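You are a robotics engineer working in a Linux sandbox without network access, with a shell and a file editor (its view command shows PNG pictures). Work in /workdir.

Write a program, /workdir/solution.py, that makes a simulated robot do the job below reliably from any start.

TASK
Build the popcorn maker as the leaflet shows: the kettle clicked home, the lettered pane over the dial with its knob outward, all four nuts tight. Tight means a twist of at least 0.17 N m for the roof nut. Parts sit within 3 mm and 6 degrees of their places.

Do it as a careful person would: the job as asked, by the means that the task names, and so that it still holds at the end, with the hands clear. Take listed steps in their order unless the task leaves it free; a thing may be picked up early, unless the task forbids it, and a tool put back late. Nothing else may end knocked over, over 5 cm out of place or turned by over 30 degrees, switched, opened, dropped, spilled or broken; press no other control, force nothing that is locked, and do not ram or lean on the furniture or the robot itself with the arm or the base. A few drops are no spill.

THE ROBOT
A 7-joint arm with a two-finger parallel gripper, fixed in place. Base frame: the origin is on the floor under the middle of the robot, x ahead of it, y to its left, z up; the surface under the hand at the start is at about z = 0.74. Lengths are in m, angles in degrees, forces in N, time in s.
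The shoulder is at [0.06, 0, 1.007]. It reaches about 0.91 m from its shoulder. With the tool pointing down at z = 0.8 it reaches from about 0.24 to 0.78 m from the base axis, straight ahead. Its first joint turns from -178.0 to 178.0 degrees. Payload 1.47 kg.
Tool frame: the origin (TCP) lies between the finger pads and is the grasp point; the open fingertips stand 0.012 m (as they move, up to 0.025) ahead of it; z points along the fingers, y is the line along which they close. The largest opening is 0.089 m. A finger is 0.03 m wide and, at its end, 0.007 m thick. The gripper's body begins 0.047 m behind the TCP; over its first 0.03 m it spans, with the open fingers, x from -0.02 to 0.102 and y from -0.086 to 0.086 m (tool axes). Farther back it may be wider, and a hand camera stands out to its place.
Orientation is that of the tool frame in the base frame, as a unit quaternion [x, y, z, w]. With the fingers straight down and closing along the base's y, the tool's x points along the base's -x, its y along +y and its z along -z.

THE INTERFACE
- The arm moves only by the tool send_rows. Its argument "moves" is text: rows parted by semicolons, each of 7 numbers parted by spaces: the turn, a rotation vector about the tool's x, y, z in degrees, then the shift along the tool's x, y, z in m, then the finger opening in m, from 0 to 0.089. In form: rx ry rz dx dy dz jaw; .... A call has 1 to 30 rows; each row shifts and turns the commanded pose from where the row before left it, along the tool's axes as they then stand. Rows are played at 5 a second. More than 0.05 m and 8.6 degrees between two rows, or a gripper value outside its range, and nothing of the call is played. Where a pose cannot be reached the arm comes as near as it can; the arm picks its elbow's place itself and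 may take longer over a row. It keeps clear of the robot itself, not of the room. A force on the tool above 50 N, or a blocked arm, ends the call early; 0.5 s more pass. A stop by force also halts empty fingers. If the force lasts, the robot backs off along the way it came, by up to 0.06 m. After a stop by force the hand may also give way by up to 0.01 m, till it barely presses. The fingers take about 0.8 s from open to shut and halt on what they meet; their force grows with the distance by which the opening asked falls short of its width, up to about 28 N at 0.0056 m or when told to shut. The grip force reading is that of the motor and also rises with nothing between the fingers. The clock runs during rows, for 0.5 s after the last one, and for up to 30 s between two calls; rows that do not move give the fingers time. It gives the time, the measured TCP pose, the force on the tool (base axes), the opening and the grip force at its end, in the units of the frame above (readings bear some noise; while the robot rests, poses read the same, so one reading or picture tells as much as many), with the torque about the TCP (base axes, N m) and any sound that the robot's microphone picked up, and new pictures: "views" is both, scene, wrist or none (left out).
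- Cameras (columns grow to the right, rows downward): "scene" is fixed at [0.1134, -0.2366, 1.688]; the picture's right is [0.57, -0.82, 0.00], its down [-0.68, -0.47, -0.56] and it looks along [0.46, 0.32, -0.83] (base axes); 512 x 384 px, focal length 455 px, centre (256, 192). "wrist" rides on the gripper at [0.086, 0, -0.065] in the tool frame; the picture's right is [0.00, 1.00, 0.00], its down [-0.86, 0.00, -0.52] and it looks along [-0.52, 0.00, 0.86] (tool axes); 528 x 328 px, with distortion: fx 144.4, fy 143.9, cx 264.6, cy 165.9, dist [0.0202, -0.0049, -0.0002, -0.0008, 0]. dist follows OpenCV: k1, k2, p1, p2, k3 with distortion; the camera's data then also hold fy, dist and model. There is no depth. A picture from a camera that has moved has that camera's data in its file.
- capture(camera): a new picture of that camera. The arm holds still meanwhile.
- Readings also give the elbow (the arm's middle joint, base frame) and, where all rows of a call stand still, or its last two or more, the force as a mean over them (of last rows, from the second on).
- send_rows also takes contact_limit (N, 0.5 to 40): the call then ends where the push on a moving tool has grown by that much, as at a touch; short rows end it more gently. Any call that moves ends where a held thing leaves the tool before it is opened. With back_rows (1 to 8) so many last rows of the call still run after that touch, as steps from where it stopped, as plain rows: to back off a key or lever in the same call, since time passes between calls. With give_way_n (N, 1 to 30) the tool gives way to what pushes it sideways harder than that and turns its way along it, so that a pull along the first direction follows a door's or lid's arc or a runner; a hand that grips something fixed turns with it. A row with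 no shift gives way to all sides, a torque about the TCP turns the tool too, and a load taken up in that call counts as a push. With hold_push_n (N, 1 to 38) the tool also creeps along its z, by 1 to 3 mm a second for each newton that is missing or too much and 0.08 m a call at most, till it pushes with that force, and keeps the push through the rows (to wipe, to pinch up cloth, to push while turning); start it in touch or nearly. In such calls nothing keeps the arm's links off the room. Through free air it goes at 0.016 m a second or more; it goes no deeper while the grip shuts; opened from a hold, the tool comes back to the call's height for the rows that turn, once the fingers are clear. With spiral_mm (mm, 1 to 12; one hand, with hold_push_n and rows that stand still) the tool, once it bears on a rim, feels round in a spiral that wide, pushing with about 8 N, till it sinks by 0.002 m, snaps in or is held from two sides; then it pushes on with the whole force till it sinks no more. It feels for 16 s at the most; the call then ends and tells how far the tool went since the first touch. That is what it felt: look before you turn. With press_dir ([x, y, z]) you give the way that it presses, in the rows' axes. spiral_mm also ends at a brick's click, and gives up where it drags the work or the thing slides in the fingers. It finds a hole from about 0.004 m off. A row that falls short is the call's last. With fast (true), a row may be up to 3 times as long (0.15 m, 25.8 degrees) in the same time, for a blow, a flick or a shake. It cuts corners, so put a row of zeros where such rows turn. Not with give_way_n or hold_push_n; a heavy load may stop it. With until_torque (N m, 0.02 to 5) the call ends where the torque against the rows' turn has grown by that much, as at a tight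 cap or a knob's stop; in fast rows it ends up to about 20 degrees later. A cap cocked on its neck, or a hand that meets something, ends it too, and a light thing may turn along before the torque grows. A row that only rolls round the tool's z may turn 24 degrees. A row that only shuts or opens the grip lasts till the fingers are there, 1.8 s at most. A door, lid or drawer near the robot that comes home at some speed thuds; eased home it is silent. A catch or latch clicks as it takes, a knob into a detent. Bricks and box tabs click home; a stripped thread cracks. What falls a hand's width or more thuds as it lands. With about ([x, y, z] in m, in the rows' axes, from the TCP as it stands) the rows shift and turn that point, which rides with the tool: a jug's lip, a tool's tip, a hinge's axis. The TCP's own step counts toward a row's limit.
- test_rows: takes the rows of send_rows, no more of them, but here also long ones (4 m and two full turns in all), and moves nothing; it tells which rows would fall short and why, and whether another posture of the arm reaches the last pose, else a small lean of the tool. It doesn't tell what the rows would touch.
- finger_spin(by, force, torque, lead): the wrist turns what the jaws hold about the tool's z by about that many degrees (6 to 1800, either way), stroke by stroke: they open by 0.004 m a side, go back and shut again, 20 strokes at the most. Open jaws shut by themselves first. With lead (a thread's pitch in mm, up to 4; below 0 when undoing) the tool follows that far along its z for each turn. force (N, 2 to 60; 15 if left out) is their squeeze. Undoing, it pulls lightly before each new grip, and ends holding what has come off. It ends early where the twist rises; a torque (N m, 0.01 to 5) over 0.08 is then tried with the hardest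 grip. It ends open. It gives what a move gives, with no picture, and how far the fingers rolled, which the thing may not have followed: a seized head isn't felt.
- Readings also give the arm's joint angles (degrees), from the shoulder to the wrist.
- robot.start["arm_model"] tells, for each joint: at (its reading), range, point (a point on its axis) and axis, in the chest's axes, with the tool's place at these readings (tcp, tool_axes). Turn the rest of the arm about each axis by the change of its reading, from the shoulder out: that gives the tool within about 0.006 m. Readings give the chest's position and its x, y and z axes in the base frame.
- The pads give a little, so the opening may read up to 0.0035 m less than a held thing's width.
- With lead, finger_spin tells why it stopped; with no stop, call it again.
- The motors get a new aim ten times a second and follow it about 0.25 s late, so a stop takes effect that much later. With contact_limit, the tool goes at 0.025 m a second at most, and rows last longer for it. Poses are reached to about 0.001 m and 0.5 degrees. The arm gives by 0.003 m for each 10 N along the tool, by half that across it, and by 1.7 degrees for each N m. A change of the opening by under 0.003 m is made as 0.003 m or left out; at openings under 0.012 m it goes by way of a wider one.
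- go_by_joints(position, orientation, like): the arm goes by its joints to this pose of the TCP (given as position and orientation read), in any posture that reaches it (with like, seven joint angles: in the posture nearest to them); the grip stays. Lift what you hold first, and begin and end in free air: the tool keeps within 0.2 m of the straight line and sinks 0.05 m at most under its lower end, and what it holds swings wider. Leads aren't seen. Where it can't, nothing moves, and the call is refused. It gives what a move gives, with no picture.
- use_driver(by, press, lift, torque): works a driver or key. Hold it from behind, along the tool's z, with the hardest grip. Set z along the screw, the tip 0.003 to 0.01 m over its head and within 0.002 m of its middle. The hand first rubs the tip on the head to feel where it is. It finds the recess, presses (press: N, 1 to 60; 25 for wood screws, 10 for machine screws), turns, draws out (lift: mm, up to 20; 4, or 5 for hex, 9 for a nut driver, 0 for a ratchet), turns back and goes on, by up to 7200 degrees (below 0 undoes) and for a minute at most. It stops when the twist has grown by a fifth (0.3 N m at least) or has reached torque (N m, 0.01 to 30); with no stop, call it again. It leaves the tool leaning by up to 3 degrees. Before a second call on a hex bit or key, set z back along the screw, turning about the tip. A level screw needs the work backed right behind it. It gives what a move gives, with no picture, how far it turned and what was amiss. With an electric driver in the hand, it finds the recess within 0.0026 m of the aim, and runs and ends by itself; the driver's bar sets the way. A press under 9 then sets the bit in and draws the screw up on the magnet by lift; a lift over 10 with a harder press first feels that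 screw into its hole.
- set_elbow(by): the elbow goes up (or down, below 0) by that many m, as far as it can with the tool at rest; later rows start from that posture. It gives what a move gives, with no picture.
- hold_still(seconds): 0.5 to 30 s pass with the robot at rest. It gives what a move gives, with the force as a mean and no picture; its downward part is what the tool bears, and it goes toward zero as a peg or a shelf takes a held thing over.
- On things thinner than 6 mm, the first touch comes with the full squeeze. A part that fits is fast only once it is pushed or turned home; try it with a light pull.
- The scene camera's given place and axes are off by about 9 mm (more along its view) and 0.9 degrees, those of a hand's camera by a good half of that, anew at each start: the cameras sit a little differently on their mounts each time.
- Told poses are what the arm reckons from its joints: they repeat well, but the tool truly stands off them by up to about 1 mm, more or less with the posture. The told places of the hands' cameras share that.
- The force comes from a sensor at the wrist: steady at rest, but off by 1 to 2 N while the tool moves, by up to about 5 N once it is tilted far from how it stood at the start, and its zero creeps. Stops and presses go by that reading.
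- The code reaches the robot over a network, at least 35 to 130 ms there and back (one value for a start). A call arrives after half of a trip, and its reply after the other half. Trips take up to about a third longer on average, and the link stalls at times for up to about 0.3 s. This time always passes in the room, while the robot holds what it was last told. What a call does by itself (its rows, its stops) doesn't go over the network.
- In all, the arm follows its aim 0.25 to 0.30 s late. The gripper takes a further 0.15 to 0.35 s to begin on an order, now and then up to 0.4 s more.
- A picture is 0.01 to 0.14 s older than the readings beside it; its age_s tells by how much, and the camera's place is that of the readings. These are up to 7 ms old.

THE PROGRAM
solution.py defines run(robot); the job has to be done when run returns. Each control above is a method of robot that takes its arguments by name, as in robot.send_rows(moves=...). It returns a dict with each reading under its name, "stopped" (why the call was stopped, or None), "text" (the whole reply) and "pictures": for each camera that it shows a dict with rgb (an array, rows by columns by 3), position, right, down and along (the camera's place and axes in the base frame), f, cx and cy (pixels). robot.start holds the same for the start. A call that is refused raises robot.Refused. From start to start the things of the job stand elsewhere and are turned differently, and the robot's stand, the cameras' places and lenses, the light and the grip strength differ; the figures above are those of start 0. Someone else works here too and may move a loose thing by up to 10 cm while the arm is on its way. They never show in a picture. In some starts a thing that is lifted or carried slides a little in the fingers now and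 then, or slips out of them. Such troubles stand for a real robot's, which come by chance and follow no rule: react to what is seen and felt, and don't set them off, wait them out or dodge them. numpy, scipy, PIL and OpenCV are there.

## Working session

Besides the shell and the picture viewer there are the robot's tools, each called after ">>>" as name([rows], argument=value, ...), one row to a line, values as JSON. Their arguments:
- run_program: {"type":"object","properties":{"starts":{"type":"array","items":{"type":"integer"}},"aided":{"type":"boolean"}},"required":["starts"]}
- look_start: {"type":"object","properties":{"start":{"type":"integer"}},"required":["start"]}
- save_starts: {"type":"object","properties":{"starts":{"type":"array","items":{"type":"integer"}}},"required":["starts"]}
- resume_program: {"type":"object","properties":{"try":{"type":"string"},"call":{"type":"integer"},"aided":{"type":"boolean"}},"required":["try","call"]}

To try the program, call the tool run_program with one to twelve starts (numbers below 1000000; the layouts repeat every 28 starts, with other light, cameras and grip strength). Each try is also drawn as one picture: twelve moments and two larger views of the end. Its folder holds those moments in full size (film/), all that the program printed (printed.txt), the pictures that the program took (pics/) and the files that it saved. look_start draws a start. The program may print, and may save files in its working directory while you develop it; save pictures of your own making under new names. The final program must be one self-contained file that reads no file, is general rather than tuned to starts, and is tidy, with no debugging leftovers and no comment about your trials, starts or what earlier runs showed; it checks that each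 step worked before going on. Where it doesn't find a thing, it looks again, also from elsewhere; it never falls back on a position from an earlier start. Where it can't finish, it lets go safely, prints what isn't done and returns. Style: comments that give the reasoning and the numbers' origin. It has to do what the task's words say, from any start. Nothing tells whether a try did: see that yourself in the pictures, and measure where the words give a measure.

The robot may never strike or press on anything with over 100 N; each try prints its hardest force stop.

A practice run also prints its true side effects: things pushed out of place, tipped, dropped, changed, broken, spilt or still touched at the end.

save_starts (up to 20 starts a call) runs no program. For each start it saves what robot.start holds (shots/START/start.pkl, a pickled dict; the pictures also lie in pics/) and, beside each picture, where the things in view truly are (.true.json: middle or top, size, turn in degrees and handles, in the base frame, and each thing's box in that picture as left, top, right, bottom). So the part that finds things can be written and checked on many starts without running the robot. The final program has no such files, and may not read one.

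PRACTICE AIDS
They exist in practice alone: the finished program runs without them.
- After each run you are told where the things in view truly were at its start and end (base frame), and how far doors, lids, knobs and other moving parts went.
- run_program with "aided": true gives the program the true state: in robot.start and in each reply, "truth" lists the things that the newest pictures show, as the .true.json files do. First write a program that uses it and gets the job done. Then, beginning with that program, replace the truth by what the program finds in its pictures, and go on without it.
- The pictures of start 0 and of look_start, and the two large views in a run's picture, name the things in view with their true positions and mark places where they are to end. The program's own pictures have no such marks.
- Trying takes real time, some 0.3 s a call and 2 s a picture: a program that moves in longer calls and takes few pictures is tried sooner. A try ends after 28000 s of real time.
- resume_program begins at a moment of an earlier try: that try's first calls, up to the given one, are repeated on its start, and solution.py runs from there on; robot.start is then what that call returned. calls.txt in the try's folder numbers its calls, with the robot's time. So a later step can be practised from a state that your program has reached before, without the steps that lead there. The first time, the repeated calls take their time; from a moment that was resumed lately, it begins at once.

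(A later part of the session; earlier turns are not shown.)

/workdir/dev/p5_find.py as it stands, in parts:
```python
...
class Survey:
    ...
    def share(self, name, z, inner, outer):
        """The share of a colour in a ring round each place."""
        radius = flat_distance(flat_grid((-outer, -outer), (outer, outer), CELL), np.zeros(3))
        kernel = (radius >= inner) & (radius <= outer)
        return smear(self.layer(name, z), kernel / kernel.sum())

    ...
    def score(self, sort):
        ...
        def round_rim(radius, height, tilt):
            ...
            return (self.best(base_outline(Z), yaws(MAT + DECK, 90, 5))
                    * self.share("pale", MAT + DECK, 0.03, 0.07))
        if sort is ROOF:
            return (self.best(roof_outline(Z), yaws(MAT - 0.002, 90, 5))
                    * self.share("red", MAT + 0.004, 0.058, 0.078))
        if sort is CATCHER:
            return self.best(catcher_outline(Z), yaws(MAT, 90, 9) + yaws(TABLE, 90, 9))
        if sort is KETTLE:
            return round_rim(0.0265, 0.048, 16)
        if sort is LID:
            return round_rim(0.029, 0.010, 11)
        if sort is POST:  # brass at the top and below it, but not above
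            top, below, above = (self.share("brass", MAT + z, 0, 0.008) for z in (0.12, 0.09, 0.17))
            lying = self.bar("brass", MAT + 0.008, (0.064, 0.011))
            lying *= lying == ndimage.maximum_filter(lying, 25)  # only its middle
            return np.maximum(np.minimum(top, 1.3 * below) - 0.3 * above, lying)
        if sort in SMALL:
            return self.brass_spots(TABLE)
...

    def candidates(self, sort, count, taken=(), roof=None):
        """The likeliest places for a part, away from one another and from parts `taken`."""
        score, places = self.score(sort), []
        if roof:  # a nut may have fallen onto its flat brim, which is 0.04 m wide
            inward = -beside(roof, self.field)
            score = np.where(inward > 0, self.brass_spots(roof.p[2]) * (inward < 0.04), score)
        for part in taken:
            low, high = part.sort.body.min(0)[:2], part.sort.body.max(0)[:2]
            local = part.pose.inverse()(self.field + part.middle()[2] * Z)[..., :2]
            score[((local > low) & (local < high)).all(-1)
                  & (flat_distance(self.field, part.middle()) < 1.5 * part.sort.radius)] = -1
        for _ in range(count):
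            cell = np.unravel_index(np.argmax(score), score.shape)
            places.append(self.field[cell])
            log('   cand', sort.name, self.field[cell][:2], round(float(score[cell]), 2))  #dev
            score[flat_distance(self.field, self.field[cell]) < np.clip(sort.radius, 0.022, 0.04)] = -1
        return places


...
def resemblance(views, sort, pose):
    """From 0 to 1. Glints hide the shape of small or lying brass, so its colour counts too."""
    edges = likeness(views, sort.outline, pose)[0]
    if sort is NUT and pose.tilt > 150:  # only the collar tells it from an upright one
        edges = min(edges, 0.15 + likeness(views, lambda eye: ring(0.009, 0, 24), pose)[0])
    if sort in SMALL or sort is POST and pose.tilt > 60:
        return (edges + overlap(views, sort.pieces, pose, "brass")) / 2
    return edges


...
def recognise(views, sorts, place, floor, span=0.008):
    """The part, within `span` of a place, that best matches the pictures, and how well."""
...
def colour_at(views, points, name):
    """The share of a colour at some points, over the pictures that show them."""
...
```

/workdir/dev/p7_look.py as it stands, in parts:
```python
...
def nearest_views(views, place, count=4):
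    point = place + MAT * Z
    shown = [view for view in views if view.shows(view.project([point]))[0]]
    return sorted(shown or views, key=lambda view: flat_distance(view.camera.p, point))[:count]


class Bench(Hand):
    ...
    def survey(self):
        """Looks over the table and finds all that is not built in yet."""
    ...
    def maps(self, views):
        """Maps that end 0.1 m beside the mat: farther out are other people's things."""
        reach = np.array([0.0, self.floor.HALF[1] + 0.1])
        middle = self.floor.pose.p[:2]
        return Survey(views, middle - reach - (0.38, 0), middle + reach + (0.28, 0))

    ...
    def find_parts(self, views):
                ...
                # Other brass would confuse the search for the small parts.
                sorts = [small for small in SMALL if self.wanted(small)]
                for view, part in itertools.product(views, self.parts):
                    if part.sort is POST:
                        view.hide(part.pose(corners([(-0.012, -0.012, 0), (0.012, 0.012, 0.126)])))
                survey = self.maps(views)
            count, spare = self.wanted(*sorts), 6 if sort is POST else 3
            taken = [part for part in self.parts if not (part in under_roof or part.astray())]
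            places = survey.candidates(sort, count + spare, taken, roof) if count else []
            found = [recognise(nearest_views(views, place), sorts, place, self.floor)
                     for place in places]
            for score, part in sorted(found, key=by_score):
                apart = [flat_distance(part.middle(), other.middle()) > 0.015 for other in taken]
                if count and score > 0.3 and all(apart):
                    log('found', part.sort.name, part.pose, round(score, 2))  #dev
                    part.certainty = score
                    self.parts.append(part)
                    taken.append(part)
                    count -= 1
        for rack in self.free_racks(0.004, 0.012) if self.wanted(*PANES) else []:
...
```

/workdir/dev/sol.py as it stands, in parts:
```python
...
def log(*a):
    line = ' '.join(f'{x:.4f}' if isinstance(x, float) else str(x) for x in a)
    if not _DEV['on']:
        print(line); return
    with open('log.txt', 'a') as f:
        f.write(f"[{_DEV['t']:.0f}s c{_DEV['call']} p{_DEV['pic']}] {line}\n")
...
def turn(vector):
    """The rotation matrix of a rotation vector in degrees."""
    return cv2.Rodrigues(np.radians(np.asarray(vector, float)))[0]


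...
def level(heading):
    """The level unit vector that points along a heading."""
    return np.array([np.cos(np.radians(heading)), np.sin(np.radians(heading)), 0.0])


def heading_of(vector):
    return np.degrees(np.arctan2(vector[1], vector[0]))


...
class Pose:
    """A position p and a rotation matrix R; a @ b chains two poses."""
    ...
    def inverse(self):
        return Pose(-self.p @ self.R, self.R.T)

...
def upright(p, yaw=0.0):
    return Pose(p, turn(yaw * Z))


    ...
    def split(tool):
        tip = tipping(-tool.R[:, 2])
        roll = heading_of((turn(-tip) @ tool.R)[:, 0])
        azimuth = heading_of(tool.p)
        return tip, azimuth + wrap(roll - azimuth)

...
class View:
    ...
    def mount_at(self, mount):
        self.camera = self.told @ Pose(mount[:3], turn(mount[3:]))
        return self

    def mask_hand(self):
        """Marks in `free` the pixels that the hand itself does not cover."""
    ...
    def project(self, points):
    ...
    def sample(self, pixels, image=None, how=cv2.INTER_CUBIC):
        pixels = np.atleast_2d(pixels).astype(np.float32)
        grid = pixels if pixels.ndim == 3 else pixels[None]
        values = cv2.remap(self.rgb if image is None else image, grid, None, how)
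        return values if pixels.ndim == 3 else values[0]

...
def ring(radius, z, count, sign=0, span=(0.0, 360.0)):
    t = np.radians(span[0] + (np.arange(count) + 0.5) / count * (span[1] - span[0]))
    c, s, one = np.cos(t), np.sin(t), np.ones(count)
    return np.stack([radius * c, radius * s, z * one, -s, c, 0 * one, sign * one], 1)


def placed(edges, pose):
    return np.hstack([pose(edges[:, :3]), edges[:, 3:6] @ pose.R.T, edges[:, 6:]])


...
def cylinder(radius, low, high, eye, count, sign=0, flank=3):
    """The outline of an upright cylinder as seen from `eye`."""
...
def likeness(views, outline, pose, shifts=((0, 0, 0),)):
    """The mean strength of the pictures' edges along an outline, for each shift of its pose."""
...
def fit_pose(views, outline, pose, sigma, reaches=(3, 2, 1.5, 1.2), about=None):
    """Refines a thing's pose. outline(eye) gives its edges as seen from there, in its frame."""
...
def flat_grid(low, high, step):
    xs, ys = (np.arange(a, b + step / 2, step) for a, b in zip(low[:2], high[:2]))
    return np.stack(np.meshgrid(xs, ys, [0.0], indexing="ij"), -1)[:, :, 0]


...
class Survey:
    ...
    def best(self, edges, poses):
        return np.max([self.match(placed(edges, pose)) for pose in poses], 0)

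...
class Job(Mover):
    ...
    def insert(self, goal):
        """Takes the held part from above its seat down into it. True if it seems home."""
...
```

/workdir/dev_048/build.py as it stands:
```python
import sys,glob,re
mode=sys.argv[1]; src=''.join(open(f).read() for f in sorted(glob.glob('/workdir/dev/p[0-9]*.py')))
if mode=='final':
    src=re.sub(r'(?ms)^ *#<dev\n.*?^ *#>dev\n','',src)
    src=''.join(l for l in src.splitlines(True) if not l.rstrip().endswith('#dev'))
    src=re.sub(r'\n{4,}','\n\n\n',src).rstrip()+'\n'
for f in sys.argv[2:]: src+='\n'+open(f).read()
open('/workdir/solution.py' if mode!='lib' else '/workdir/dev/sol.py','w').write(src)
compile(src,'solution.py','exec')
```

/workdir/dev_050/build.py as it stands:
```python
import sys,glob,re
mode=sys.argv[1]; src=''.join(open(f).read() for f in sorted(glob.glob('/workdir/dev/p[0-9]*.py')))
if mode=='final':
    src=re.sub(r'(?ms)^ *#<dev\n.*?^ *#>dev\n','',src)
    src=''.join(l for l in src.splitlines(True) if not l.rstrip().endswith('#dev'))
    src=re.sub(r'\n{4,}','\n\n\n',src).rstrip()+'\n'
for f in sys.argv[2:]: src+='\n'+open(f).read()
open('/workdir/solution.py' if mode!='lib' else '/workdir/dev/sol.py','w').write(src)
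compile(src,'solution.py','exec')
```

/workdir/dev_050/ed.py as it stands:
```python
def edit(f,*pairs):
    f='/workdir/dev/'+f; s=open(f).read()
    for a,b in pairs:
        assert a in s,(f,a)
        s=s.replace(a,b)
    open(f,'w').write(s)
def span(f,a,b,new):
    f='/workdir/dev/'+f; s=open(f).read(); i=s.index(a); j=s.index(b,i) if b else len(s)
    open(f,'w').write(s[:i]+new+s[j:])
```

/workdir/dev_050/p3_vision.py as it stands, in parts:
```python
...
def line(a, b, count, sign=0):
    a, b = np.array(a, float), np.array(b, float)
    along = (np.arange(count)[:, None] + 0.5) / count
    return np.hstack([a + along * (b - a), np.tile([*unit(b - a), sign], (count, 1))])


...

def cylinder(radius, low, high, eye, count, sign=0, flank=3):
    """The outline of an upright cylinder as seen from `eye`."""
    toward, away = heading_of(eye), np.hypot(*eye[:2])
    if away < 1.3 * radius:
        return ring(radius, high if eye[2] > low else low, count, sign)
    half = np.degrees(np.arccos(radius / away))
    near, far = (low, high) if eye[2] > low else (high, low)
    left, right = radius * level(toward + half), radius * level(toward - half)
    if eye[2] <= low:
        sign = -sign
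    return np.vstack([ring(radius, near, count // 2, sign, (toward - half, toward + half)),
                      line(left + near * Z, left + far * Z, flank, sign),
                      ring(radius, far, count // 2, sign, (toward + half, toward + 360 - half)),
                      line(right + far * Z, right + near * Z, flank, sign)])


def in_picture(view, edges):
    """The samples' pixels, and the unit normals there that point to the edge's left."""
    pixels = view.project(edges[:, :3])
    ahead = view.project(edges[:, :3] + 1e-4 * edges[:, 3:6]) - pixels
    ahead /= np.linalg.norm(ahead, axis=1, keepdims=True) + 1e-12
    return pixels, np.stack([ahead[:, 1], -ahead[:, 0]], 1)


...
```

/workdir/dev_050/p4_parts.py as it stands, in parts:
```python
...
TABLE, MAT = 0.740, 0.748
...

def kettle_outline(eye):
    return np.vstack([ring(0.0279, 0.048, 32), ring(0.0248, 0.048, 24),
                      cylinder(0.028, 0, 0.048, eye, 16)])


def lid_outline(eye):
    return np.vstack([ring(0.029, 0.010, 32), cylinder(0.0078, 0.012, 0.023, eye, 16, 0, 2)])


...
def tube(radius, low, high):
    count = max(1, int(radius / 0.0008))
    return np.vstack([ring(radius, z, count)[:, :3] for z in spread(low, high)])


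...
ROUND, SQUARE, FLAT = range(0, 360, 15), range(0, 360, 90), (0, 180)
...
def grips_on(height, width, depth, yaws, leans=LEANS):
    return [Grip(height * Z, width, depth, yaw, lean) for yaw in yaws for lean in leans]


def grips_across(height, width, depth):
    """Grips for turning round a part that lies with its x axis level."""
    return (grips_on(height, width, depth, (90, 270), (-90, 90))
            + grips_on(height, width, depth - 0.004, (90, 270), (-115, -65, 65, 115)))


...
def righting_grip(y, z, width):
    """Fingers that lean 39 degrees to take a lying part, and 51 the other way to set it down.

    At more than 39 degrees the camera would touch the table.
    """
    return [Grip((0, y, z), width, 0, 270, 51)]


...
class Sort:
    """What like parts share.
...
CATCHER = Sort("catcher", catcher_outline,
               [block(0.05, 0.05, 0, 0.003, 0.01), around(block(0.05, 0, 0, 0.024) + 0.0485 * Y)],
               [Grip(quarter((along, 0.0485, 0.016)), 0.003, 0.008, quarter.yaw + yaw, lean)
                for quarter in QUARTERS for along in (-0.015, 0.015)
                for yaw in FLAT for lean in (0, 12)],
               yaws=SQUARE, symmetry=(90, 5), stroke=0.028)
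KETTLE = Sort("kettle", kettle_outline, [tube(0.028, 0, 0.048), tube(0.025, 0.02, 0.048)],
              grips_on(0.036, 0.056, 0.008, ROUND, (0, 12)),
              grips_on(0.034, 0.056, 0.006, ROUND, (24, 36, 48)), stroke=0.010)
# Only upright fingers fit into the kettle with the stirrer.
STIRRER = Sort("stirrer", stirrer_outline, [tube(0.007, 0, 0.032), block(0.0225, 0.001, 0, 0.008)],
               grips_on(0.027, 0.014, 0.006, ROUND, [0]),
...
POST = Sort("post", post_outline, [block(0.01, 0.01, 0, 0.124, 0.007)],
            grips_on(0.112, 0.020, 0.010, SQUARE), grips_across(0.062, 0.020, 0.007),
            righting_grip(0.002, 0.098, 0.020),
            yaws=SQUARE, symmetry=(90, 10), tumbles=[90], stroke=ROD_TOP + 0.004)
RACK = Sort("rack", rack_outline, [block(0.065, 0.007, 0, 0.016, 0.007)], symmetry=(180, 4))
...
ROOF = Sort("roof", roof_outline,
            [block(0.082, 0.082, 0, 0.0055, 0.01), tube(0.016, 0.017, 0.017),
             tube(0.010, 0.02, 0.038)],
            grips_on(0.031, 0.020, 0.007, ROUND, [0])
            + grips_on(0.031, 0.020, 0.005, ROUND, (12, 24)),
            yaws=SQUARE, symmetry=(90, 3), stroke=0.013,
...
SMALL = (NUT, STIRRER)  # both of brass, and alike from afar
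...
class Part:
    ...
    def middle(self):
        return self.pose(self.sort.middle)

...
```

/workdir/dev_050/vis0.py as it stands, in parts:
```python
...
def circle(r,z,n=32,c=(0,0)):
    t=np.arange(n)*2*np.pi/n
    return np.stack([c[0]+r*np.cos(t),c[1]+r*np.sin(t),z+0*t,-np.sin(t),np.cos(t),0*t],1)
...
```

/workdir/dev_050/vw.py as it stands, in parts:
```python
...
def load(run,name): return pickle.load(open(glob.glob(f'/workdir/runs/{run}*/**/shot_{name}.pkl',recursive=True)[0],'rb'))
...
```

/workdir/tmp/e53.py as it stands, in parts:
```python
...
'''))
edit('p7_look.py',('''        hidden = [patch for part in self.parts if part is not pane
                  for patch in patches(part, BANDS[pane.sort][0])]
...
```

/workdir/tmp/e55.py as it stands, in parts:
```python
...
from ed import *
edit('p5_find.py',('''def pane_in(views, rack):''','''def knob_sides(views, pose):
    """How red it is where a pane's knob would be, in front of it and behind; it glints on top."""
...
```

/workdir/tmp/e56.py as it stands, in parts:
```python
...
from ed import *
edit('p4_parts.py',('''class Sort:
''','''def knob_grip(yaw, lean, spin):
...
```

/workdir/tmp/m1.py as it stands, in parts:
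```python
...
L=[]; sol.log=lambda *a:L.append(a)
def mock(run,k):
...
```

View /workdir/tmp/m.png

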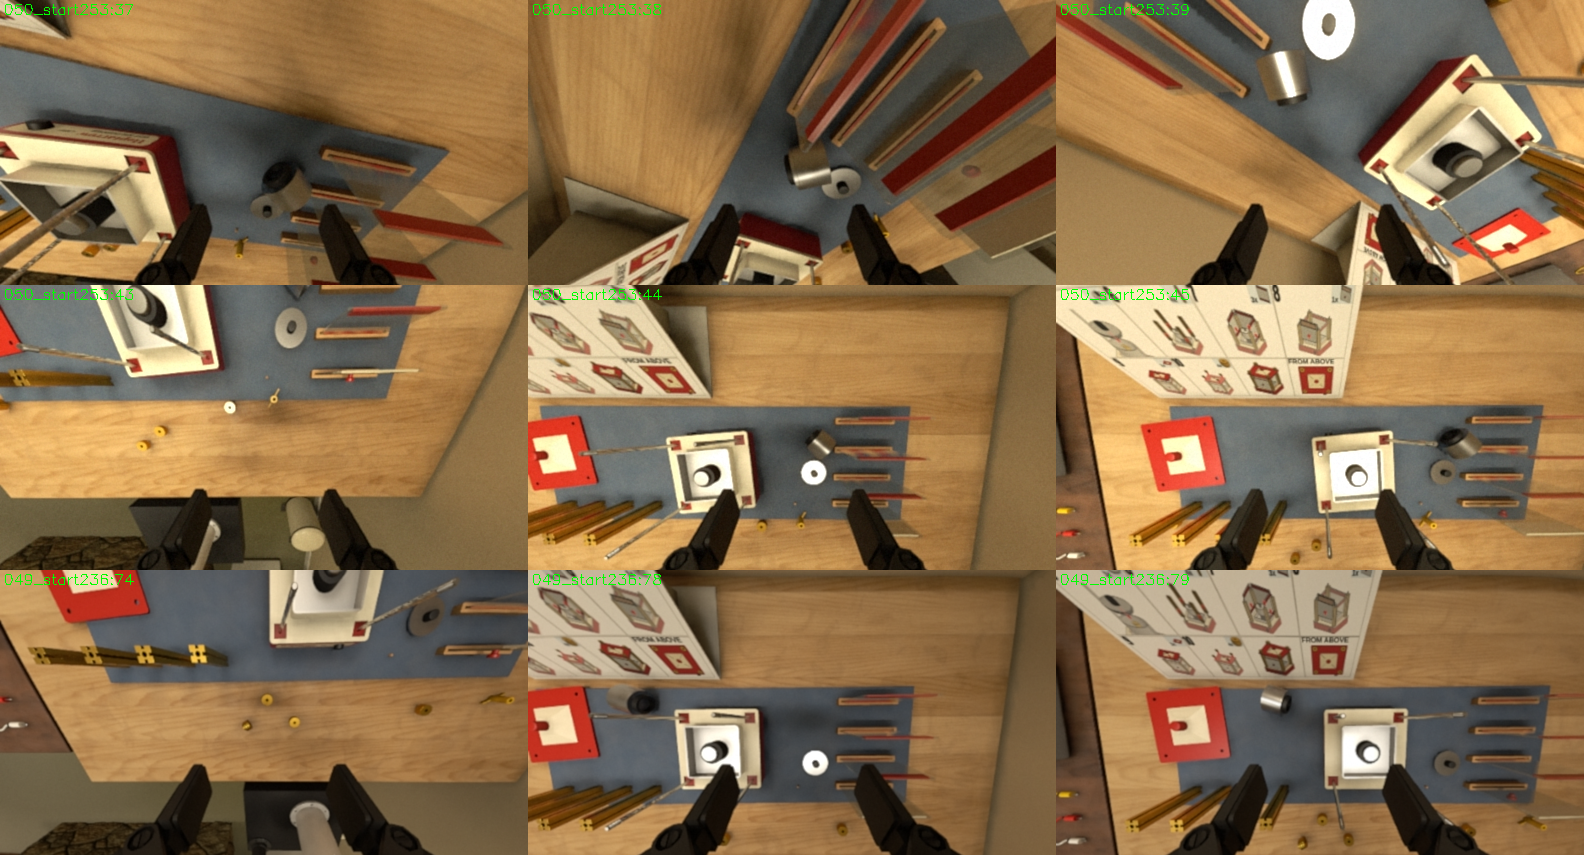

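```bash
cd /workdir && cat > tmp/k1.py <<'EOF'
exec(open('/workdir/tmp/m1.py').read().split("if __name__")[0])
def kout(eye,h0=0.010,rf=0.020):
    e=[cylinder(0.028,h0,0.048,eye,24,0,5)]
    if eye[2]>0.055: e+=[ring(.0279,.048,32),ring(.0248,.048,24)]
    elif eye[2]<0: e+=[cylinder(rf,0,h0,eye,16,0,1),ring(.028,h0,16)]
    else: e+=[cylinder(rf,0,h0,eye,16,0,2)]
    return np.vstack(e)
ims=[]
for run,pics,c in (('050_start253',[37,38,39,44,45],(.679,-.276,.776)),('049_start236',[78,79,80,97,98],(.728,.235,.776))):
    V=load(run,pics); best=[]
    for yaw in range(0,360,5):
        pose=Pose(c,turn(yaw*Z)@turn(90*X))@Pose(-.024*Z)
        sh=flat_grid((-.006,-.006),(.006,.006),.002).reshape(-1,3); s=likeness(V,kout,pose,sh); best.append((s.max(),yaw,pose+sh[s.argmax()]))
    best.sort(key=by_score); print([(round(a,2),b) for a,b,_ in best[:8]])
    pose,_=fit_pose(V,kout,best[0][2],(.002,.002,0,0,0,5)); print(pose,pose(.024*Z),likeness(V,kout,pose))
    for v in V:
        u=v.project([c])[0]; r=30; k=5
        g=np.dstack(np.meshgrid(np.arange(2*r*k),np.arange(2*r*k)))/k+u-r
        im=(255*(v.sample(g).clip(0,255)/255)**.7).astype(np.uint8)[...,::-1].copy()
        for p in v.project(placed(kout(pose.inverse()(v.camera.p)),pose)[:,:3]): cv2.circle(im,tuple(((p-u+r)*k).astype(int).tolist()),1,(0,255,0),-1)
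        ims.append(im)
cv2.imwrite('tmp/m.png',np.vstack([np.hstack(ims[:5]),np.hstack(ims[5:])]))
EOF
python3 tmp/k1.py
```

```text
[(np.float64(0.3), 320), (np.float64(0.25), 325), (np.float64(0.24), 315), (np.float64(0.19), 310), (np.float64(0.19), 330), (np.float64(0.18), 305), (np.float64(0.18), 140), (np.float64(0.18), 160)]
<0.6979 -0.2567 0.7760 yaw -40.6 tilt 90.0> [ 0.6823 -0.2749  0.776 ] [0.3171]
[(np.float64(0.43), 160), (np.float64(0.39), 165), (np.float64(0.36), 155), (np.float64(0.36), 340), (np.float64(0.33), 345), (np.float64(0.32), 170), (np.float64(0.32), 335), (np.float64(0.28), 350)]
<0.7192 0.2106 0.7760 yaw 159.6 tilt 90.0> [0.7275 0.2331 0.776 ] [0.4217]
```

View /workdir/tmp/m.png

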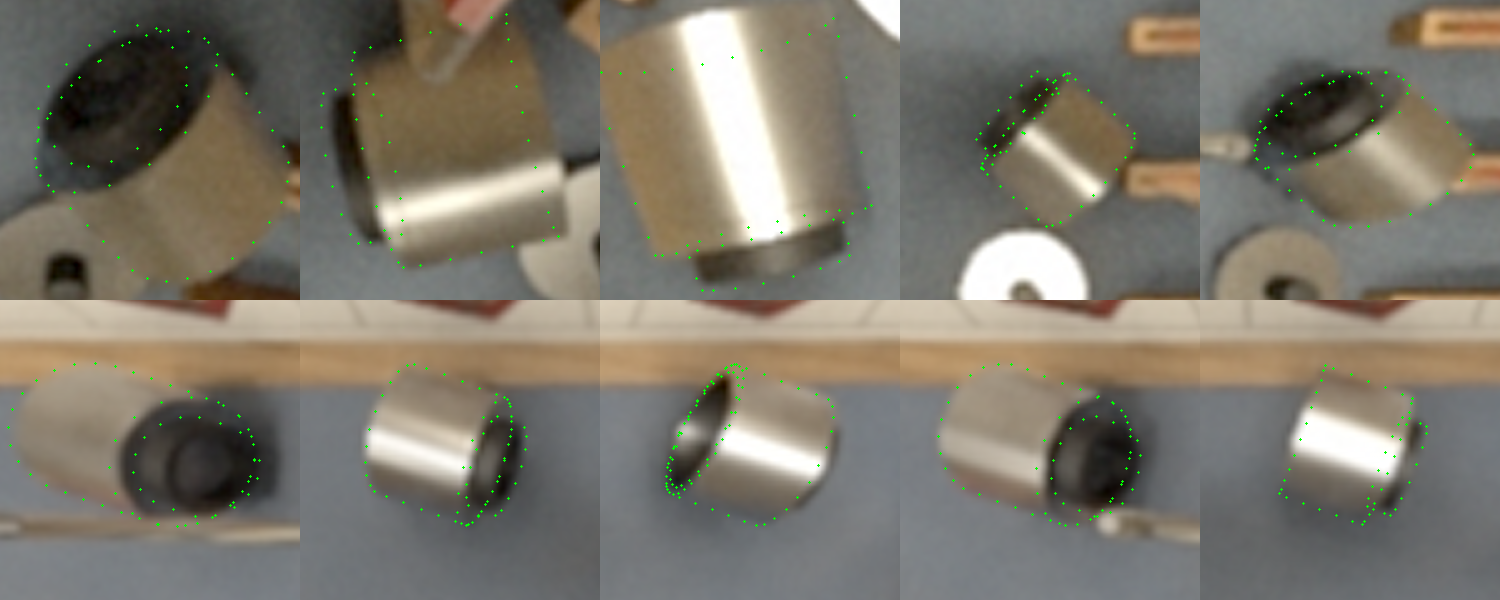

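```bash
cd /workdir && cp -r dev dev_051pre && python3 - <<'EOF'
import sys; sys.path.insert(0,'dev')
from ed import *
edit('p4_parts.py',('''def kettle_outline(eye):
    return np.vstack([ring(0.0279, 0.048, 32), ring(0.0248, 0.048, 24),
                      cylinder(0.028, 0, 0.048, eye, 16)])
''','''def kettle_outline(eye):
    """A steel pot on a narrower black foot."""
    if eye[2] > 0.055:
        return np.vstack([ring(0.0279, 0.048, 32), ring(0.0248, 0.048, 24),
                          cylinder(0.028, 0.008, 0.048, eye, 16)])
    return np.vstack([cylinder(0.028, 0.008, 0.048, eye, 32, 0, 6),
                      cylinder(0.020, 0, 0.008, eye, 16, 0, 1)[:9]])
'''),('''              grips_on(0.034, 0.056, 0.006, ROUND, (24, 36, 48)), stroke=0.010)''',
'''              grips_on(0.034, 0.056, 0.006, ROUND, (24, 36, 48))
              + grips_across(0.028, 0.056, 0.012), righting_grip(-0.010, 0.022, 0.056),
              tumbles=[90], stroke=0.010)'''))
edit('p5_find.py',('''            return round_rim(0.0265, 0.048, 16)
''','''            lying = [upright((MAT + 0.028) * Z, yaw) @ Pose(R=turn(90 * X)) @ Pose(-sort.middle)
                     for yaw in ROUND]
            return np.maximum(round_rim(0.0265, 0.048, 16), self.best(kettle_outline(Y), lying))
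'''),('''    def candidates(self, sort, count, taken=(), roof=None):
        """The likeliest places for a part, away from one another and from parts `taken`."""
        score, places = self.score(sort), []
''','''    def candidates(self, sort, count, taken=(), roof=None, leaflet=()):
        """The likeliest places for a part, away from one another and from parts `taken`."""
        score, places = self.score(sort), []
        if len(leaflet):  # its drawings look like all sorts of things
            low, high = leaflet.min(0) - 0.5 * sort.radius * X, leaflet.max(0) + X
            score[((self.field > low) & (self.field < high))[..., :2].all(-1)] = -1
'''))
edit('p7_look.py',('''            places = survey.candidates(sort, count + spare, taken, roof) if count else []
''','''            places = count and survey.candidates(sort, count + spare, taken, roof, self.leaflet)
'''),('''                     for place in places]
            for score, part in sorted(found''','''                     for place in places or []]
            for score, part in sorted(found'''))
EOF
python3 dev/build.py lib
cat > tmp/k2.py <<'EOF'
exec(open('/workdir/tmp/m1.py').read().split("if __name__")[0])
def go(run,k,pics,c=None):
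    s=mock(run,k); V=load(run,pics); t0=time.time(); L.clear()
    sv=s.maps(V); pl=sv.candidates(KETTLE,4,[p for p in s.parts if p.built or p.sort in(ROOF,CATCHER,POST,RACK)],None,s.leaflet); t1=time.time()
    cs=[l[2:] for l in L if 'cand' in l[0]]
    tr=[t for v in V for t in v.meta['truth'] or [] if 'popping' in t['name']]
    print(run,'true',tr and (tr[0]['centre'],tr[0]['tilt']),f'{t1-t0:.1f}s')
    for p,c in zip(pl,cs):
        sc,part=recognise(nearest_views(V,p),[KETTLE],p,s.floor)
        print('    ',np.round(c[0],3),c[1],'->',round(sc,2),part.middle().round(4),round(part.pose.tilt),round(part.pose.yaw))
    return s
if __name__=='__main__':
  go('050_start253',1,range(40,48)); go('050_start253',1,range(48,56)); go('049_start236',1,range(73,81)); go('049_start236',1,range(92,100))
EOF
python3 tmp/k2.py
```

```text
050_start253 true ([0.679, -0.276, 0.776], 90) 47.9s
     [ 0.681 -0.281] 0.29 -> 0.35 [ 0.6842 -0.274   0.776 ] 90 -41
     [ 0.617 -0.263] 0.29 -> 0.21 [ 0.6095 -0.2676  0.776 ] 90 150
     [ 0.675 -0.465] 0.26 -> 0.39 [ 0.6777 -0.46    0.776 ] 90 -105
     [ 0.707 -0.331] 0.25 -> 0.34 [ 0.7005 -0.3383  0.776 ] 90 104
050_start253 true ([0.679, -0.276, 0.776], 90) 47.2s
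     [ 0.681 -0.283] 0.33 -> 0.36 [ 0.6795 -0.2809  0.776 ] 90 146
     [ 0.703 -0.345] 0.23 -> 0.39 [ 0.7073 -0.3539  0.776 ] 90 106
     [ 0.693 -0.401] 0.23 -> 0.5 [ 0.702  -0.3918  0.776 ] 90 98
     [ 0.597 -0.273] 0.23 -> 0.19 [ 0.6059 -0.265   0.776 ] 90 134
049_start236 true ([0.728, 0.235, 0.776], 90) 43.1s
     [0.739 0.239] 0.28 -> 0.45 [0.7307 0.241  0.776 ] 90 -18
     [0.727 0.077] 0.26 -> 0.67 [0.7348 0.0789 0.776 ] 90 -90
     [0.727 0.041] 0.25 -> 0.69 [0.7358 0.0508 0.776 ] 90 -90
     [0.727 0.007] 0.25 -> 0.59 [0.7351 0.0143 0.776 ] 90 -90
049_start236 true ([0.728, 0.235, 0.776], 90) 42.9s
     [ 0.577 -0.155] 0.28 -> 0.19 [ 0.5821 -0.1513  0.776 ] 90 -16
     [0.739 0.237] 0.26 -> 0.42 [0.7283 0.2336 0.776 ] 90 162
     [0.727 0.027] 0.26 -> 0.62 [0.7351 0.0365 0.776 ] 90 -89
     [0.727 0.055] 0.26 -> 0.63 [0.735 0.058 0.776] 90 -90
```

```bash
cd /workdir && uptime && ps aux --sort=-%cpu | head -4 | cut -c1-150; python3 - <<'EOF'
import sys; sys.path.insert(0,'dev')
from ed import *
edit('p5_find.py',('''            lying = [upright((MAT + 0.028) * Z, yaw) @ Pose(R=turn(90 * X)) @ Pose(-sort.middle)
                     for yaw in ROUND]
            return np.maximum(round_rim(0.0265, 0.048, 16), self.best(kettle_outline(Y), lying))
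''','''            # On its side it shows no rim, only a patch of its size that hides the mat.
            patch = (self.share("mat", MAT + 0.034, 0.040, 0.050)
                     - 1.5 * self.share("mat", MAT + 0.034, 0, 0.022))
            return np.maximum(round_rim(0.0265, 0.048, 16), 0.6 * patch)
'''),('''    if sort in SMALL or sort is POST and pose.tilt > 60:
''','''    if sort is KETTLE and pose.tilt > 60:  # the straight edges of the mat and the racks mimic it
        return edges * (1 - sum(colour_at(views, pose(STEEL), name) for name in ("mat", "red"))) ** 2
    if sort in SMALL or sort is POST and pose.tilt > 60:
'''))
edit('p4_parts.py',('''KETTLE = Sort("kettle"''','''STEEL = tube(0.022, 0.016, 0.040)  # points well inside the kettle's outline
KETTLE = Sort("kettle"'''))
EOF
python3 dev/build.py lib; python3 tmp/k2.py
```

```text
 22:00:57 up 17:23,  0 users,  load average: 0.58, 0.55, 0.79
USER       PID %CPU %MEM    VSZ   RSS TTY      STAT START   TIME COMMAND
agent    14180 14.2  0.1   7112  4240 ?        R    22:00   0:00 ps aux --sort=-%cpu
root     12294  0.4  0.0      0     0 ?        I    20:56   0:19 [kdamond.0]
050_start253 true ([0.679, -0.276, 0.776], 90) 6.1s
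     [ 0.677 -0.275] 0.47 -> 0.3 [ 0.683  -0.2736  0.776 ] 90 -31
     [ 0.617 -0.263] 0.29 -> 0.19 [ 0.6189 -0.2649  0.772 ] 0 0
     [ 0.661 -0.391] 0.28 -> 0.17 [ 0.6517 -0.382   0.776 ] 90 92
     [ 0.675 -0.465] 0.26 -> 0.19 [ 0.6764 -0.4743  0.772 ] 0 0
050_start253 true ([0.679, -0.276, 0.776], 90) 5.0s
     [ 0.681 -0.273] 0.37 -> 0.29 [ 0.6795 -0.2809  0.776 ] 90 146
     [ 0.661 -0.403] 0.3 -> 0.2 [ 0.6535 -0.4001  0.776 ] 90 95
     [0.671 0.039] 0.24 -> 0.12 [0.6783 0.0285 0.776 ] 90 -88
     [ 0.703 -0.345] 0.23 -> 0.2 [ 0.7026 -0.3436  0.772 ] 0 0
049_start236 true ([0.728, 0.235, 0.776], 90) 5.2s
     [0.739 0.239] 0.28 -> 0.3 [0.7307 0.241  0.776 ] 90 -18
     [0.723 0.189] 0.25 -> 0.22 [0.7244 0.1899 0.772 ] 0 0
     [ 0.689 -0.029] 0.24 -> 0.1 [ 0.6836 -0.0206  0.772 ] 0 0
     [0.531 0.365] 0.23 -> 0.09 [0.5387 0.3561 0.772 ] 0 0
049_start236 true ([0.728, 0.235, 0.776], 90) 4.4s
     [ 0.577 -0.155] 0.28 -> 0.16 [ 0.5749 -0.1579  0.772 ] 0 0
     [0.739 0.237] 0.26 -> 0.31 [0.7283 0.2336 0.776 ] 90 162
     [ 0.689 -0.029] 0.25 -> 0.14 [ 0.6841 -0.0196  0.776 ] 90 107
     [0.725 0.195] 0.25 -> 0.18 [0.7244 0.1911 0.772 ] 0 0
```

```bash
cd /workdir && cat > tmp/k1.py <<'EOF'
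exec(open('/workdir/tmp/m1.py').read().split("if __name__")[0])
ims=[]
for run,pics,c,yaw in (('050_start253',[37,38,39,44,45],(.679,-.276,.776),-41),('049_start236',[78,79,80,97,98],(.728,.235,.776),162)):
    V=load(run,pics)
    pose=Pose(c,turn(yaw*Z)@turn(90*X))@Pose(-.024*Z)
    print([likeness([v],kettle_outline,pose)[0].round(2) for v in V],[round(colour_at([v],pose(STEEL),'mat'),2) for v in V])
    for v in V:
        u=v.project([c])[0]; r=37.5; k=4
        g=np.dstack(np.meshgrid(np.arange(300),np.arange(300)))/k+u-r
        im=(255*(v.sample(g).clip(0,255)/255)**.7).astype(np.uint8)[...,::-1].copy()
        for p in v.project(placed(kettle_outline(pose.inverse()(v.camera.p)),pose)[:,:3]): cv2.circle(im,tuple(((p-u+r)*k).astype(int).tolist()),1,(0,255,0),-1)
        ims.append(im)
cv2.imwrite('tmp/m.png',np.vstack([np.hstack(ims[:5]),np.hstack(ims[5:])]))
EOF
python3 tmp/k1.py
```

```text
[np.float64(0.25), np.float64(0.24), np.float64(0.05), np.float64(0.27), np.float64(0.16)] [np.float64(0.07), np.float64(0.03), np.float64(0.2), np.float64(0.01), np.float64(0.06)]
[np.float64(0.35), np.float64(0.43), np.float64(0.59), np.float64(0.42), np.float64(0.32)] [np.float64(0.23), np.float64(0.21), np.float64(0.22), np.float64(0.11), np.float64(0.33)]
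```

View /workdir/tmp/m.png

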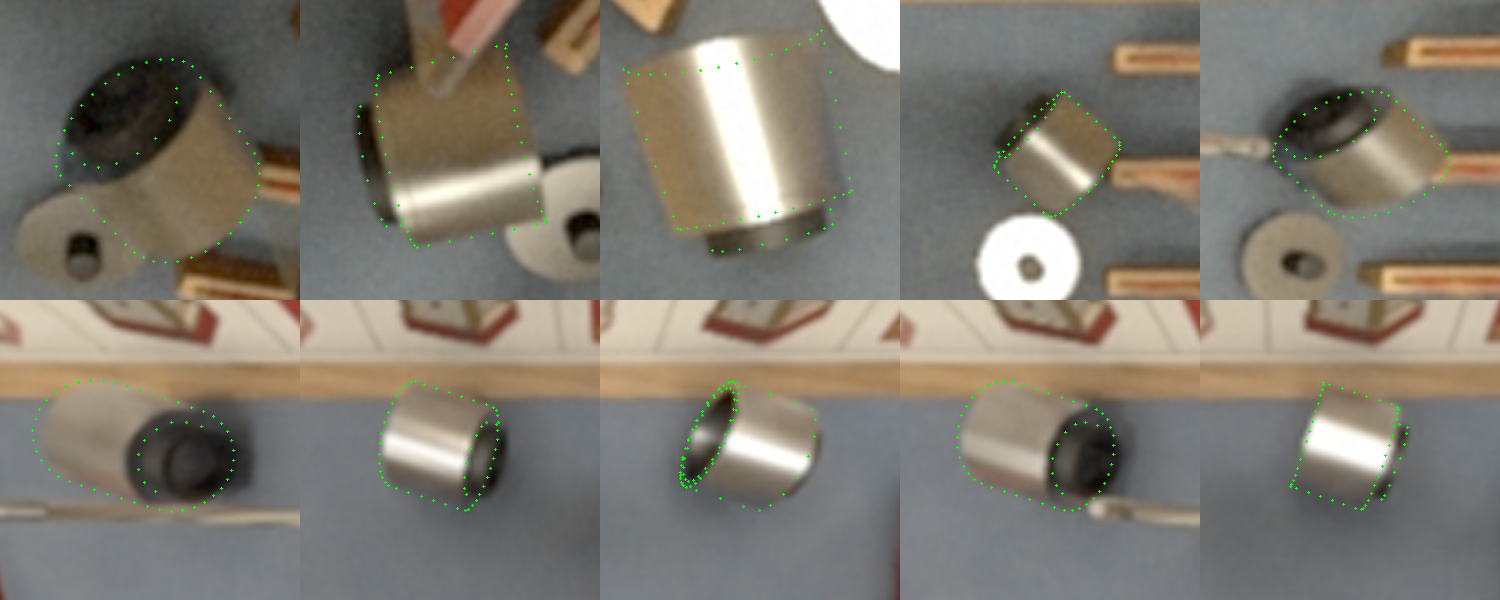

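```bash
cd /workdir && grep -n "cylinder(" dev/p*.py | cut -c1-140; python3 - <<'EOF'
import sys,re; sys.path.insert(0,'dev')
from ed import *
s=open('dev/p3_vision.py').read()
a=s.index('def cylinder('); b=s.index('def in_picture')
s=s[:a]+'''def cylinder(radius, low, high, eye, count, flank=3):
    """The outline of an upright cylinder as seen from `eye`."""
    toward, away = heading_of(eye), np.hypot(*eye[:2])
    if away < 1.3 * radius:
        return ring(radius, high if eye[2] > low else low, count)
    half = np.degrees(np.arccos(radius / away))
    near, far = (toward - half, toward + half), (toward + half, toward + 360 - half)
    return np.vstack([ring(radius, low, count // 2, 0, near if eye[2] > low else far),
                      ring(radius, high, count // 2, 0, near if eye[2] < high else far)]
                     + [line(radius * level(way) + low * Z, radius * level(way) + high * Z, flank)
                        for way in near])


'''+s[b:]
open('dev/p3_vision.py','w').write(s)
s=open('dev/p4_parts.py').read()
a=s.index('def kettle_outline('); b=s.index('def lid_outline')
s=s[:a]+'''def kettle_outline(eye):
    """A steel pot on a narrower black foot."""
    if eye[2] > 0.055:
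        return np.vstack([ring(0.0279, 0.048, 32), ring(0.0248, 0.048, 24),
                          cylinder(0.028, 0.008, 0.048, eye, 16)])
    return np.vstack([cylinder(0.028, 0.008, 0.048, eye, 32, 6),
                      ring(0.028, 0.008, 24) if eye[2] < 0 else
                      cylinder(0.020, 0, 0.008, eye, 20)[:10]])


'''+s[b:]
s=re.sub(r'(cylinder\([^()]*eye, \d+), 0, (\d)\)',r'\1, \2)',s)
open('dev/p4_parts.py','w').write(s)
EOF
grep -n "cylinder(" dev/p*.py | cut -c1-140; python3 dev/build.py lib; python3 tmp/k1.py; python3 tmp/k2.py
```

```text
dev/p3_vision.py:133:def cylinder(radius, low, high, eye, count, sign=0, flank=3):
dev/p4_parts.py:24:                          cylinder(0.028, 0.008, 0.048, eye, 16)])
dev/p4_parts.py:25:    return np.vstack([cylinder(0.028, 0.008, 0.048, eye, 32, 0, 6),
dev/p4_parts.py:26:                      cylinder(0.020, 0, 0.008, eye, 16, 0, 1)[:9]])
dev/p4_parts.py:30:    return np.vstack([ring(0.029, 0.010, 32), cylinder(0.0078, 0.012, 0.023, eye, 16, 0, 2)])
dev/p4_parts.py:34:    edges = [cylinder(0.007, 0.006, 0.032, eye, 12, 0, 5)]
dev/p4_parts.py:46:    edges = [cylinder(0.0124, 0.0035, 0.018, eye, 24, 0, 5)]
dev/p4_parts.py:51:                  cylinder(0.009, 0, 0.0035, eye, 16, 0, 1)]
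dev/p4_parts.py:53:        edges.append(cylinder(0.009, 0, 0.003, eye, 12, 0, 2))
dev/p3_vision.py:133:def cylinder(radius, low, high, eye, count, flank=3):
dev/p4_parts.py:24:                          cylinder(0.028, 0.008, 0.048, eye, 16)])
dev/p4_parts.py:25:    return np.vstack([cylinder(0.028, 0.008, 0.048, eye, 32, 6),
dev/p4_parts.py:27:                      cylinder(0.020, 0, 0.008, eye, 20)[:10]])
dev/p4_parts.py:31:    return np.vstack([ring(0.029, 0.010, 32), cylinder(0.0078, 0.012, 0.023, eye, 16, 2)])
dev/p4_parts.py:35:    edges = [cylinder(0.007, 0.006, 0.032, eye, 12, 5)]
dev/p4_parts.py:47:    edges = [cylinder(0.0124, 0.0035, 0.018, eye, 24, 5)]
dev/p4_parts.py:52:                  cylinder(0.009, 0, 0.0035, eye, 16, 1)]
dev/p4_parts.py:54:        edges.append(cylinder(0.009, 0, 0.003, eye, 12, 2))
[np.float64(0.33), np.float64(0.4), np.float64(0.15), np.float64(0.15), np.float64(0.04)] [np.float64(0.07), np.float64(0.03), np.float64(0.2), np.float64(0.01), np.float64(0.06)]
[np.float64(0.41), np.float64(0.36), np.float64(0.59), np.float64(0.46), np.float64(0.38)] [np.float64(0.23), np.float64(0.21), np.float64(0.22), np.float64(0.11), np.float64(0.33)]
050_start253 true ([0.679, -0.276, 0.776], 90) 4.3s
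     [ 0.677 -0.275] 0.47 -> 0.31 [ 0.6842 -0.2739  0.776 ] 90 -40
     [ 0.617 -0.263] 0.29 -> 0.19 [ 0.6189 -0.2649  0.772 ] 0 0
     [ 0.661 -0.391] 0.28 -> 0.16 [ 0.6513 -0.3825  0.776 ] 90 92
     [ 0.675 -0.465] 0.26 -> 0.19 [ 0.6764 -0.4743  0.772 ] 0 0
050_start253 true ([0.679, -0.276, 0.776], 90) 4.3s
     [ 0.681 -0.273] 0.37 -> 0.26 [ 0.6906 -0.2805  0.776 ] 90 -120
     [ 0.661 -0.403] 0.3 -> 0.2 [ 0.6508 -0.3965  0.776 ] 90 91
     [0.671 0.039] 0.24 -> 0.12 [0.679  0.0286 0.776 ] 90 -80
     [ 0.703 -0.345] 0.23 -> 0.2 [ 0.7026 -0.3436  0.772 ] 0 0
049_start236 true ([0.728, 0.235, 0.776], 90) 5.0s
     [0.739 0.239] 0.28 -> 0.3 [0.731  0.2409 0.776 ] 90 -20
     [0.723 0.189] 0.25 -> 0.22 [0.7244 0.1899 0.772 ] 0 0
     [ 0.689 -0.029] 0.24 -> 0.1 [ 0.6833 -0.022   0.776 ] 90 172
     [0.531 0.365] 0.23 -> 0.09 [0.5387 0.3561 0.772 ] 0 0
049_start236 true ([0.728, 0.235, 0.776], 90) 4.2s
     [ 0.577 -0.155] 0.28 -> 0.16 [ 0.5749 -0.1579  0.772 ] 0 0
     [0.739 0.237] 0.26 -> 0.34 [0.7281 0.2335 0.776 ] 90 162
     [ 0.689 -0.029] 0.25 -> 0.13 [ 0.684  -0.0195  0.776 ] 90 107
     [0.725 0.195] 0.25 -> 0.18 [0.7244 0.1912 0.772 ] 0 0
```

```bash
cd /workdir && python3 - <<'EOF'
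import sys,re; sys.path.insert(0,'dev')
from ed import *
edit('p5_find.py',('''    if sort is KETTLE and pose.tilt > 60:  # the straight edges of the mat and the racks mimic it
        return edges * (1 - sum(colour_at(views, pose(STEEL), name) for name in ("mat", "red"))) ** 2
''','''    if sort is KETTLE and pose.tilt > 60:
        # Its flanks are faint, and the edges of the mat and of the base mimic its ends.
        foreign = sum(colour_at(views, pose(STEEL), name) for name in ("mat", "red"))
        return 1.5 * edges * (1 - foreign) ** 2
'''))
EOF
python3 dev/build.py lib; cat > tmp/k3.py <<'EOF'
exec(open('/workdir/tmp/m1.py').read().split("if __name__")[0])
import re
for d in sorted(glob.glob('/workdir/runs/050_*')+glob.glob('/workdir/runs/049_*')+glob.glob('/workdir/runs/032_*'))[int(sys.argv[1])::2]:
    run=d.split('/')[-1]
    try: s=mock(run,0)
    except Exception as e: print(run,'no ck'); continue
    meta=[json.loads(l) for l in open(d+'/pics.txt')]
    n=[m['n'] for m in meta if m['tag']=='close kettle'][:3]
    k=[p for p in s.parts if p.sort is KETTLE][0]; V=load(run,n); L.clear()
    sc,p=recognise(V,[KETTLE],k.middle(),s.floor); rec=L[-1][1]
    tr=[t for v in V for t in v.meta['truth'] or [] if 'popping' in t['name']]
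    old=[l for l in open(d+'/log.txt') if 'inspect kettle' in l][0].split('kettle')[1].strip()[:58]
    V=load(run,range(1,15)); [v.mount_at(np.array(meta[20]['mount'])).mask_hand() for v in V]
    s2,p2=recognise(nearest_views(V,k.middle()*(1,1,0)),[KETTLE],k.middle(),s.floor); rec2=L[-1][1]
    print(run[4:],p.pose,round(sc,2),'lying',max([r[1] for r in rec if r[2]>60],default=0),'| old',old,'| err',tr and np.round((p.middle()-tr[0]['centre'])*1e3,1),'| far',round(s2,2),round(p2.pose.tilt),max([r[1] for r in rec2 if r[2]>60],default=0),flush=True)
EOF
(python3 tmp/k3.py 0 > tmp/o0.txt & python3 tmp/k3.py 1 > tmp/o1.txt; wait); cat tmp/o0.txt tmp/o1.txt | sed 's/0\.\([0-9]\)/.\1/g'
```

```text
start224 <.7189 -.0948 .7480 yaw -.0 tilt .0> .62 lying .28 | old <.7188 -.0948 .7480 yaw -.0 tilt .0> .6100 [-.2 -0. | err [] | far .55 0 .28
start226 <.7281 -.2129 .7480 yaw .0 tilt .0> .73 lying .33 | old <.7281 -.2129 .7480 yaw .0 tilt .0> .7300 [ 1.9 -.2 | err [] | far .59 0 .3
start228 <.7475 -.1015 .7480 yaw .0 tilt .0> .63 lying .21 | old <.7474 -.1015 .7480 yaw .0 tilt .0> .6200 [-.6 -.6 | err [] | far .59 0 .18
start230 <.7007 -.1849 .7480 yaw .0 tilt .0> .71 lying .29 | old <.7007 -.1849 .7480 yaw .0 tilt .0> .7100 [.1 .3 0 | err [] | far .73 0 .4
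start232 <.7368 -.1354 .7480 yaw -.0 tilt .0> .69 lying .28 | old <.7369 -.1354 .7480 yaw -.0 tilt .0> .6700 [-.1 -0. | err [] | far .63 0 .17
start234 <.6952 -.1595 .7480 yaw -.0 tilt .0> .65 lying .25 | old <.6952 -.1595 .7480 yaw -.0 tilt .0> .6500 [-1.3 -0. | err [] | far .64 0 .19
start236 <.7433 -.1551 .7480 yaw .0 tilt .0> .66 lying .32 | old <.7434 -.1551 .7480 yaw .0 tilt .0> .6400 [.4 .1 0 | err [-.7 -.1  0. ] | far .57 0 .3
start238 <.7193 -.2711 .7480 yaw .0 tilt .0> .62 lying .35 | old <.7193 -.2711 .7480 yaw .0 tilt .0> .6300 [1.6 1.  0 | err [ .2 -.1  0. ] | far .58 0 .36
start240 <.7142 -.1142 .7480 yaw -.0 tilt .0> .68 lying .29 | old <.7142 -.1142 .7480 yaw -.0 tilt .0> .6700 [-.3 -0. | err [.2 .8 0. ] | far .66 0 .29
start242 <.7401 -.0902 .7480 yaw .0 tilt .0> .67 lying .04 | old <.7401 -.0903 .7480 yaw .0 tilt .0> .6500 [-.3  .1 | err [-0.  -.2  0. ] | far .54 0 .02
start244 <.7733 -.1027 .7455 yaw -.0 tilt 15.3> .61 lying .24 | old <.7733 -.1027 .7455 yaw -.0 tilt 15.3> .5900 [-.5 -1 | err [-.4  .4  .7] | far .71 16 .25
start246 <.7349 -.1283 .7480 yaw .0 tilt .0> .69 lying .4 | old <.7349 -.1283 .7480 yaw .0 tilt .0> .7000 [.6 0.  0 | err [-.2 -.3  0. ] | far .61 0 .37
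start248 <.6838 -.0747 .7480 yaw .0 tilt .0> .69 lying .23 | old <.6837 -.0747 .7480 yaw -.0 tilt .0> .6600 [ .3 -0. | err [-.3 -.7  0. ] | far .66 0 .29
start250 <.7596 -.1056 .7480 yaw .0 tilt .0> .73 lying .32 | old <.7596 -.1056 .7480 yaw .0 tilt .0> .7300 [ .2 -.1 | err [-.5 -.6  0. ] | far .58 0 .27
start252 <.7187 -.0946 .7480 yaw -.0 tilt .0> .61 lying .32 | old <.7187 -.0946 .7480 yaw -.0 tilt .0> .6000 [ .6 -0. | err [-.3  .4  0. ] | far .55 0 .34
start254 <.7283 -.2126 .7480 yaw .0 tilt .0> .7 lying .06 | old <.7283 -.2126 .7480 yaw .0 tilt .0> .7000 [-.1 -.3 | err [.2 .4 0. ] | far .63 0 .04
start256 <.7460 -.1009 .7480 yaw -.0 tilt .0> .59 lying .19 | old <.7460 -.1009 .7480 yaw -.0 tilt .0> .5800 [ .5 -0. | err [-1.1  .1  0. ] | far .48 0 .18
start258 <.7009 -.1858 .7480 yaw .0 tilt .0> .7 lying .3 | old <.7009 -.1857 .7480 yaw .0 tilt .0> .7100 [.3 .2 0 | err [-.2  .2  0. ] | far .71 0 .36
start225 <.7298 -.2691 .7480 yaw .0 tilt .0> .71 lying .36 | old <.7299 -.2691 .7480 yaw .0 tilt .0> .6900 [.4 .5 0 | err [] | far .63 0 .4
start227 <.7549 -.1498 .7480 yaw .0 tilt .0> .64 lying .28 | old <.7550 -.1498 .7480 yaw .0 tilt .0> .6100 [-.1 -.8 | err [] | far .64 0 .22
start229 <.7493 -.1333 .7461 yaw .0 tilt 18.0> .66 lying .31 | old <.7493 -.1337 .7461 yaw .1 tilt 18.0> .6400 [.8 .3  | err [] | far .67 18 .32
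start231 <.6779 -.0468 .7480 yaw -.0 tilt .0> .6 lying .09 | old <.6779 -.0469 .7480 yaw -.0 tilt .0> .6100 [ .1 -0. | err [] | far .5 0 .02
start233 <.7775 -.0860 .7439 yaw .1 tilt 12.9> .63 lying .26 | old <.7772 -.0860 .7440 yaw .0 tilt 13.2> .6100 [-.5 -0. | err [] | far .67 13 .27
start235 <.7660 -.1868 .7455 yaw .1 tilt 19.5> .59 lying .29 | old <.7662 -.1869 .7454 yaw .1 tilt 19.2> .5700 [ .2 -0. | err [] | far .58 19 .24
start237 <.7281 -.1121 .7480 yaw .0 tilt .0> .68 lying .38 | old <.7281 -.1121 .7480 yaw .0 tilt .0> .6900 [-.5 -.3 | err [0.  .9 0. ] | far .6 0 .35
start239 <.7498 -.0934 .7480 yaw .0 tilt .0> .67 lying .16 | old <.7497 -.0935 .7480 yaw .0 tilt .0> .6600 [-.2 -.1 | err [-.3 -.4  0. ] | far .56 0 .16
start241 <.7280 -.1536 .7480 yaw .0 tilt .0> .68 lying .25 | old <.7280 -.1536 .7480 yaw .0 tilt .0> .6600 [-.8 -.1 | err [-0.   .4  0. ] | far .69 0 .18
start243 <.7793 -.1369 .7421 yaw .0 tilt 11.7> .58 lying .28 | old <.7792 -.1372 .7421 yaw .0 tilt 11.8> .5600 [-1.5 -1. | err [ .1 -1.9 -2.4] | far .57 13 .22
start245 <.7289 -.2011 .7480 yaw .0 tilt .0> .69 lying .42 | old <.7289 -.2011 .7480 yaw .0 tilt .0> .6800 [.2 .2 0 | err [-.2 -.1  0. ] | far .64 0 .38
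start247 <.7121 -.1662 .7480 yaw -.0 tilt .0> .62 lying .33 | old <.7121 -.1662 .7480 yaw -.0 tilt .0> .6200 [-.3 -0. | err [ .1 -.2  0. ] | far .59 0 .35
start249 <.7216 -.1763 .7480 yaw -.0 tilt .0> .6 lying .17 | old <.7216 -.1763 .7480 yaw -.0 tilt .0> .5900 [-.1 -0. | err [-.4  .7  0. ] | far .55 0 .11
start251 <.7568 -.1615 .7480 yaw .0 tilt .0> .58 lying .37 | old <.7569 -.1617 .7480 yaw .0 tilt .0> .5600 [-0.  -.9 | err [.7 .5 0. ] | far .58 0 .35
start253 <.7318 -.2684 .7480 yaw .0 tilt .0> .6 lying .37 | old <.7317 -.2684 .7480 yaw .0 tilt .0> .5900 [-2.  -1.3 | err [1.7 .6 0. ] | far .55 0 .31
start255 <.7554 -.1499 .7480 yaw .0 tilt .0> .65 lying .32 | old <.7554 -.1499 .7480 yaw .0 tilt .0> .6400 [-.5 -0.  | err [.3 .1 0. ] | far .64 0 .25
start257 <.7493 -.1334 .7456 yaw -.0 tilt 18.0> .66 lying .27 | old <.7494 -.1333 .7455 yaw -.0 tilt 17.8> .6500 [-0.   0 | err [-.4 -.3 -.6] | far .64 18 .25
start259 <.6791 -.0463 .7480 yaw .0 tilt .0> .61 lying .28 | old <.6791 -.0463 .7480 yaw -.0 tilt .0> .6000 [-.6 -0. | err [1.  .7 0. ] | far .56 0 .34
```

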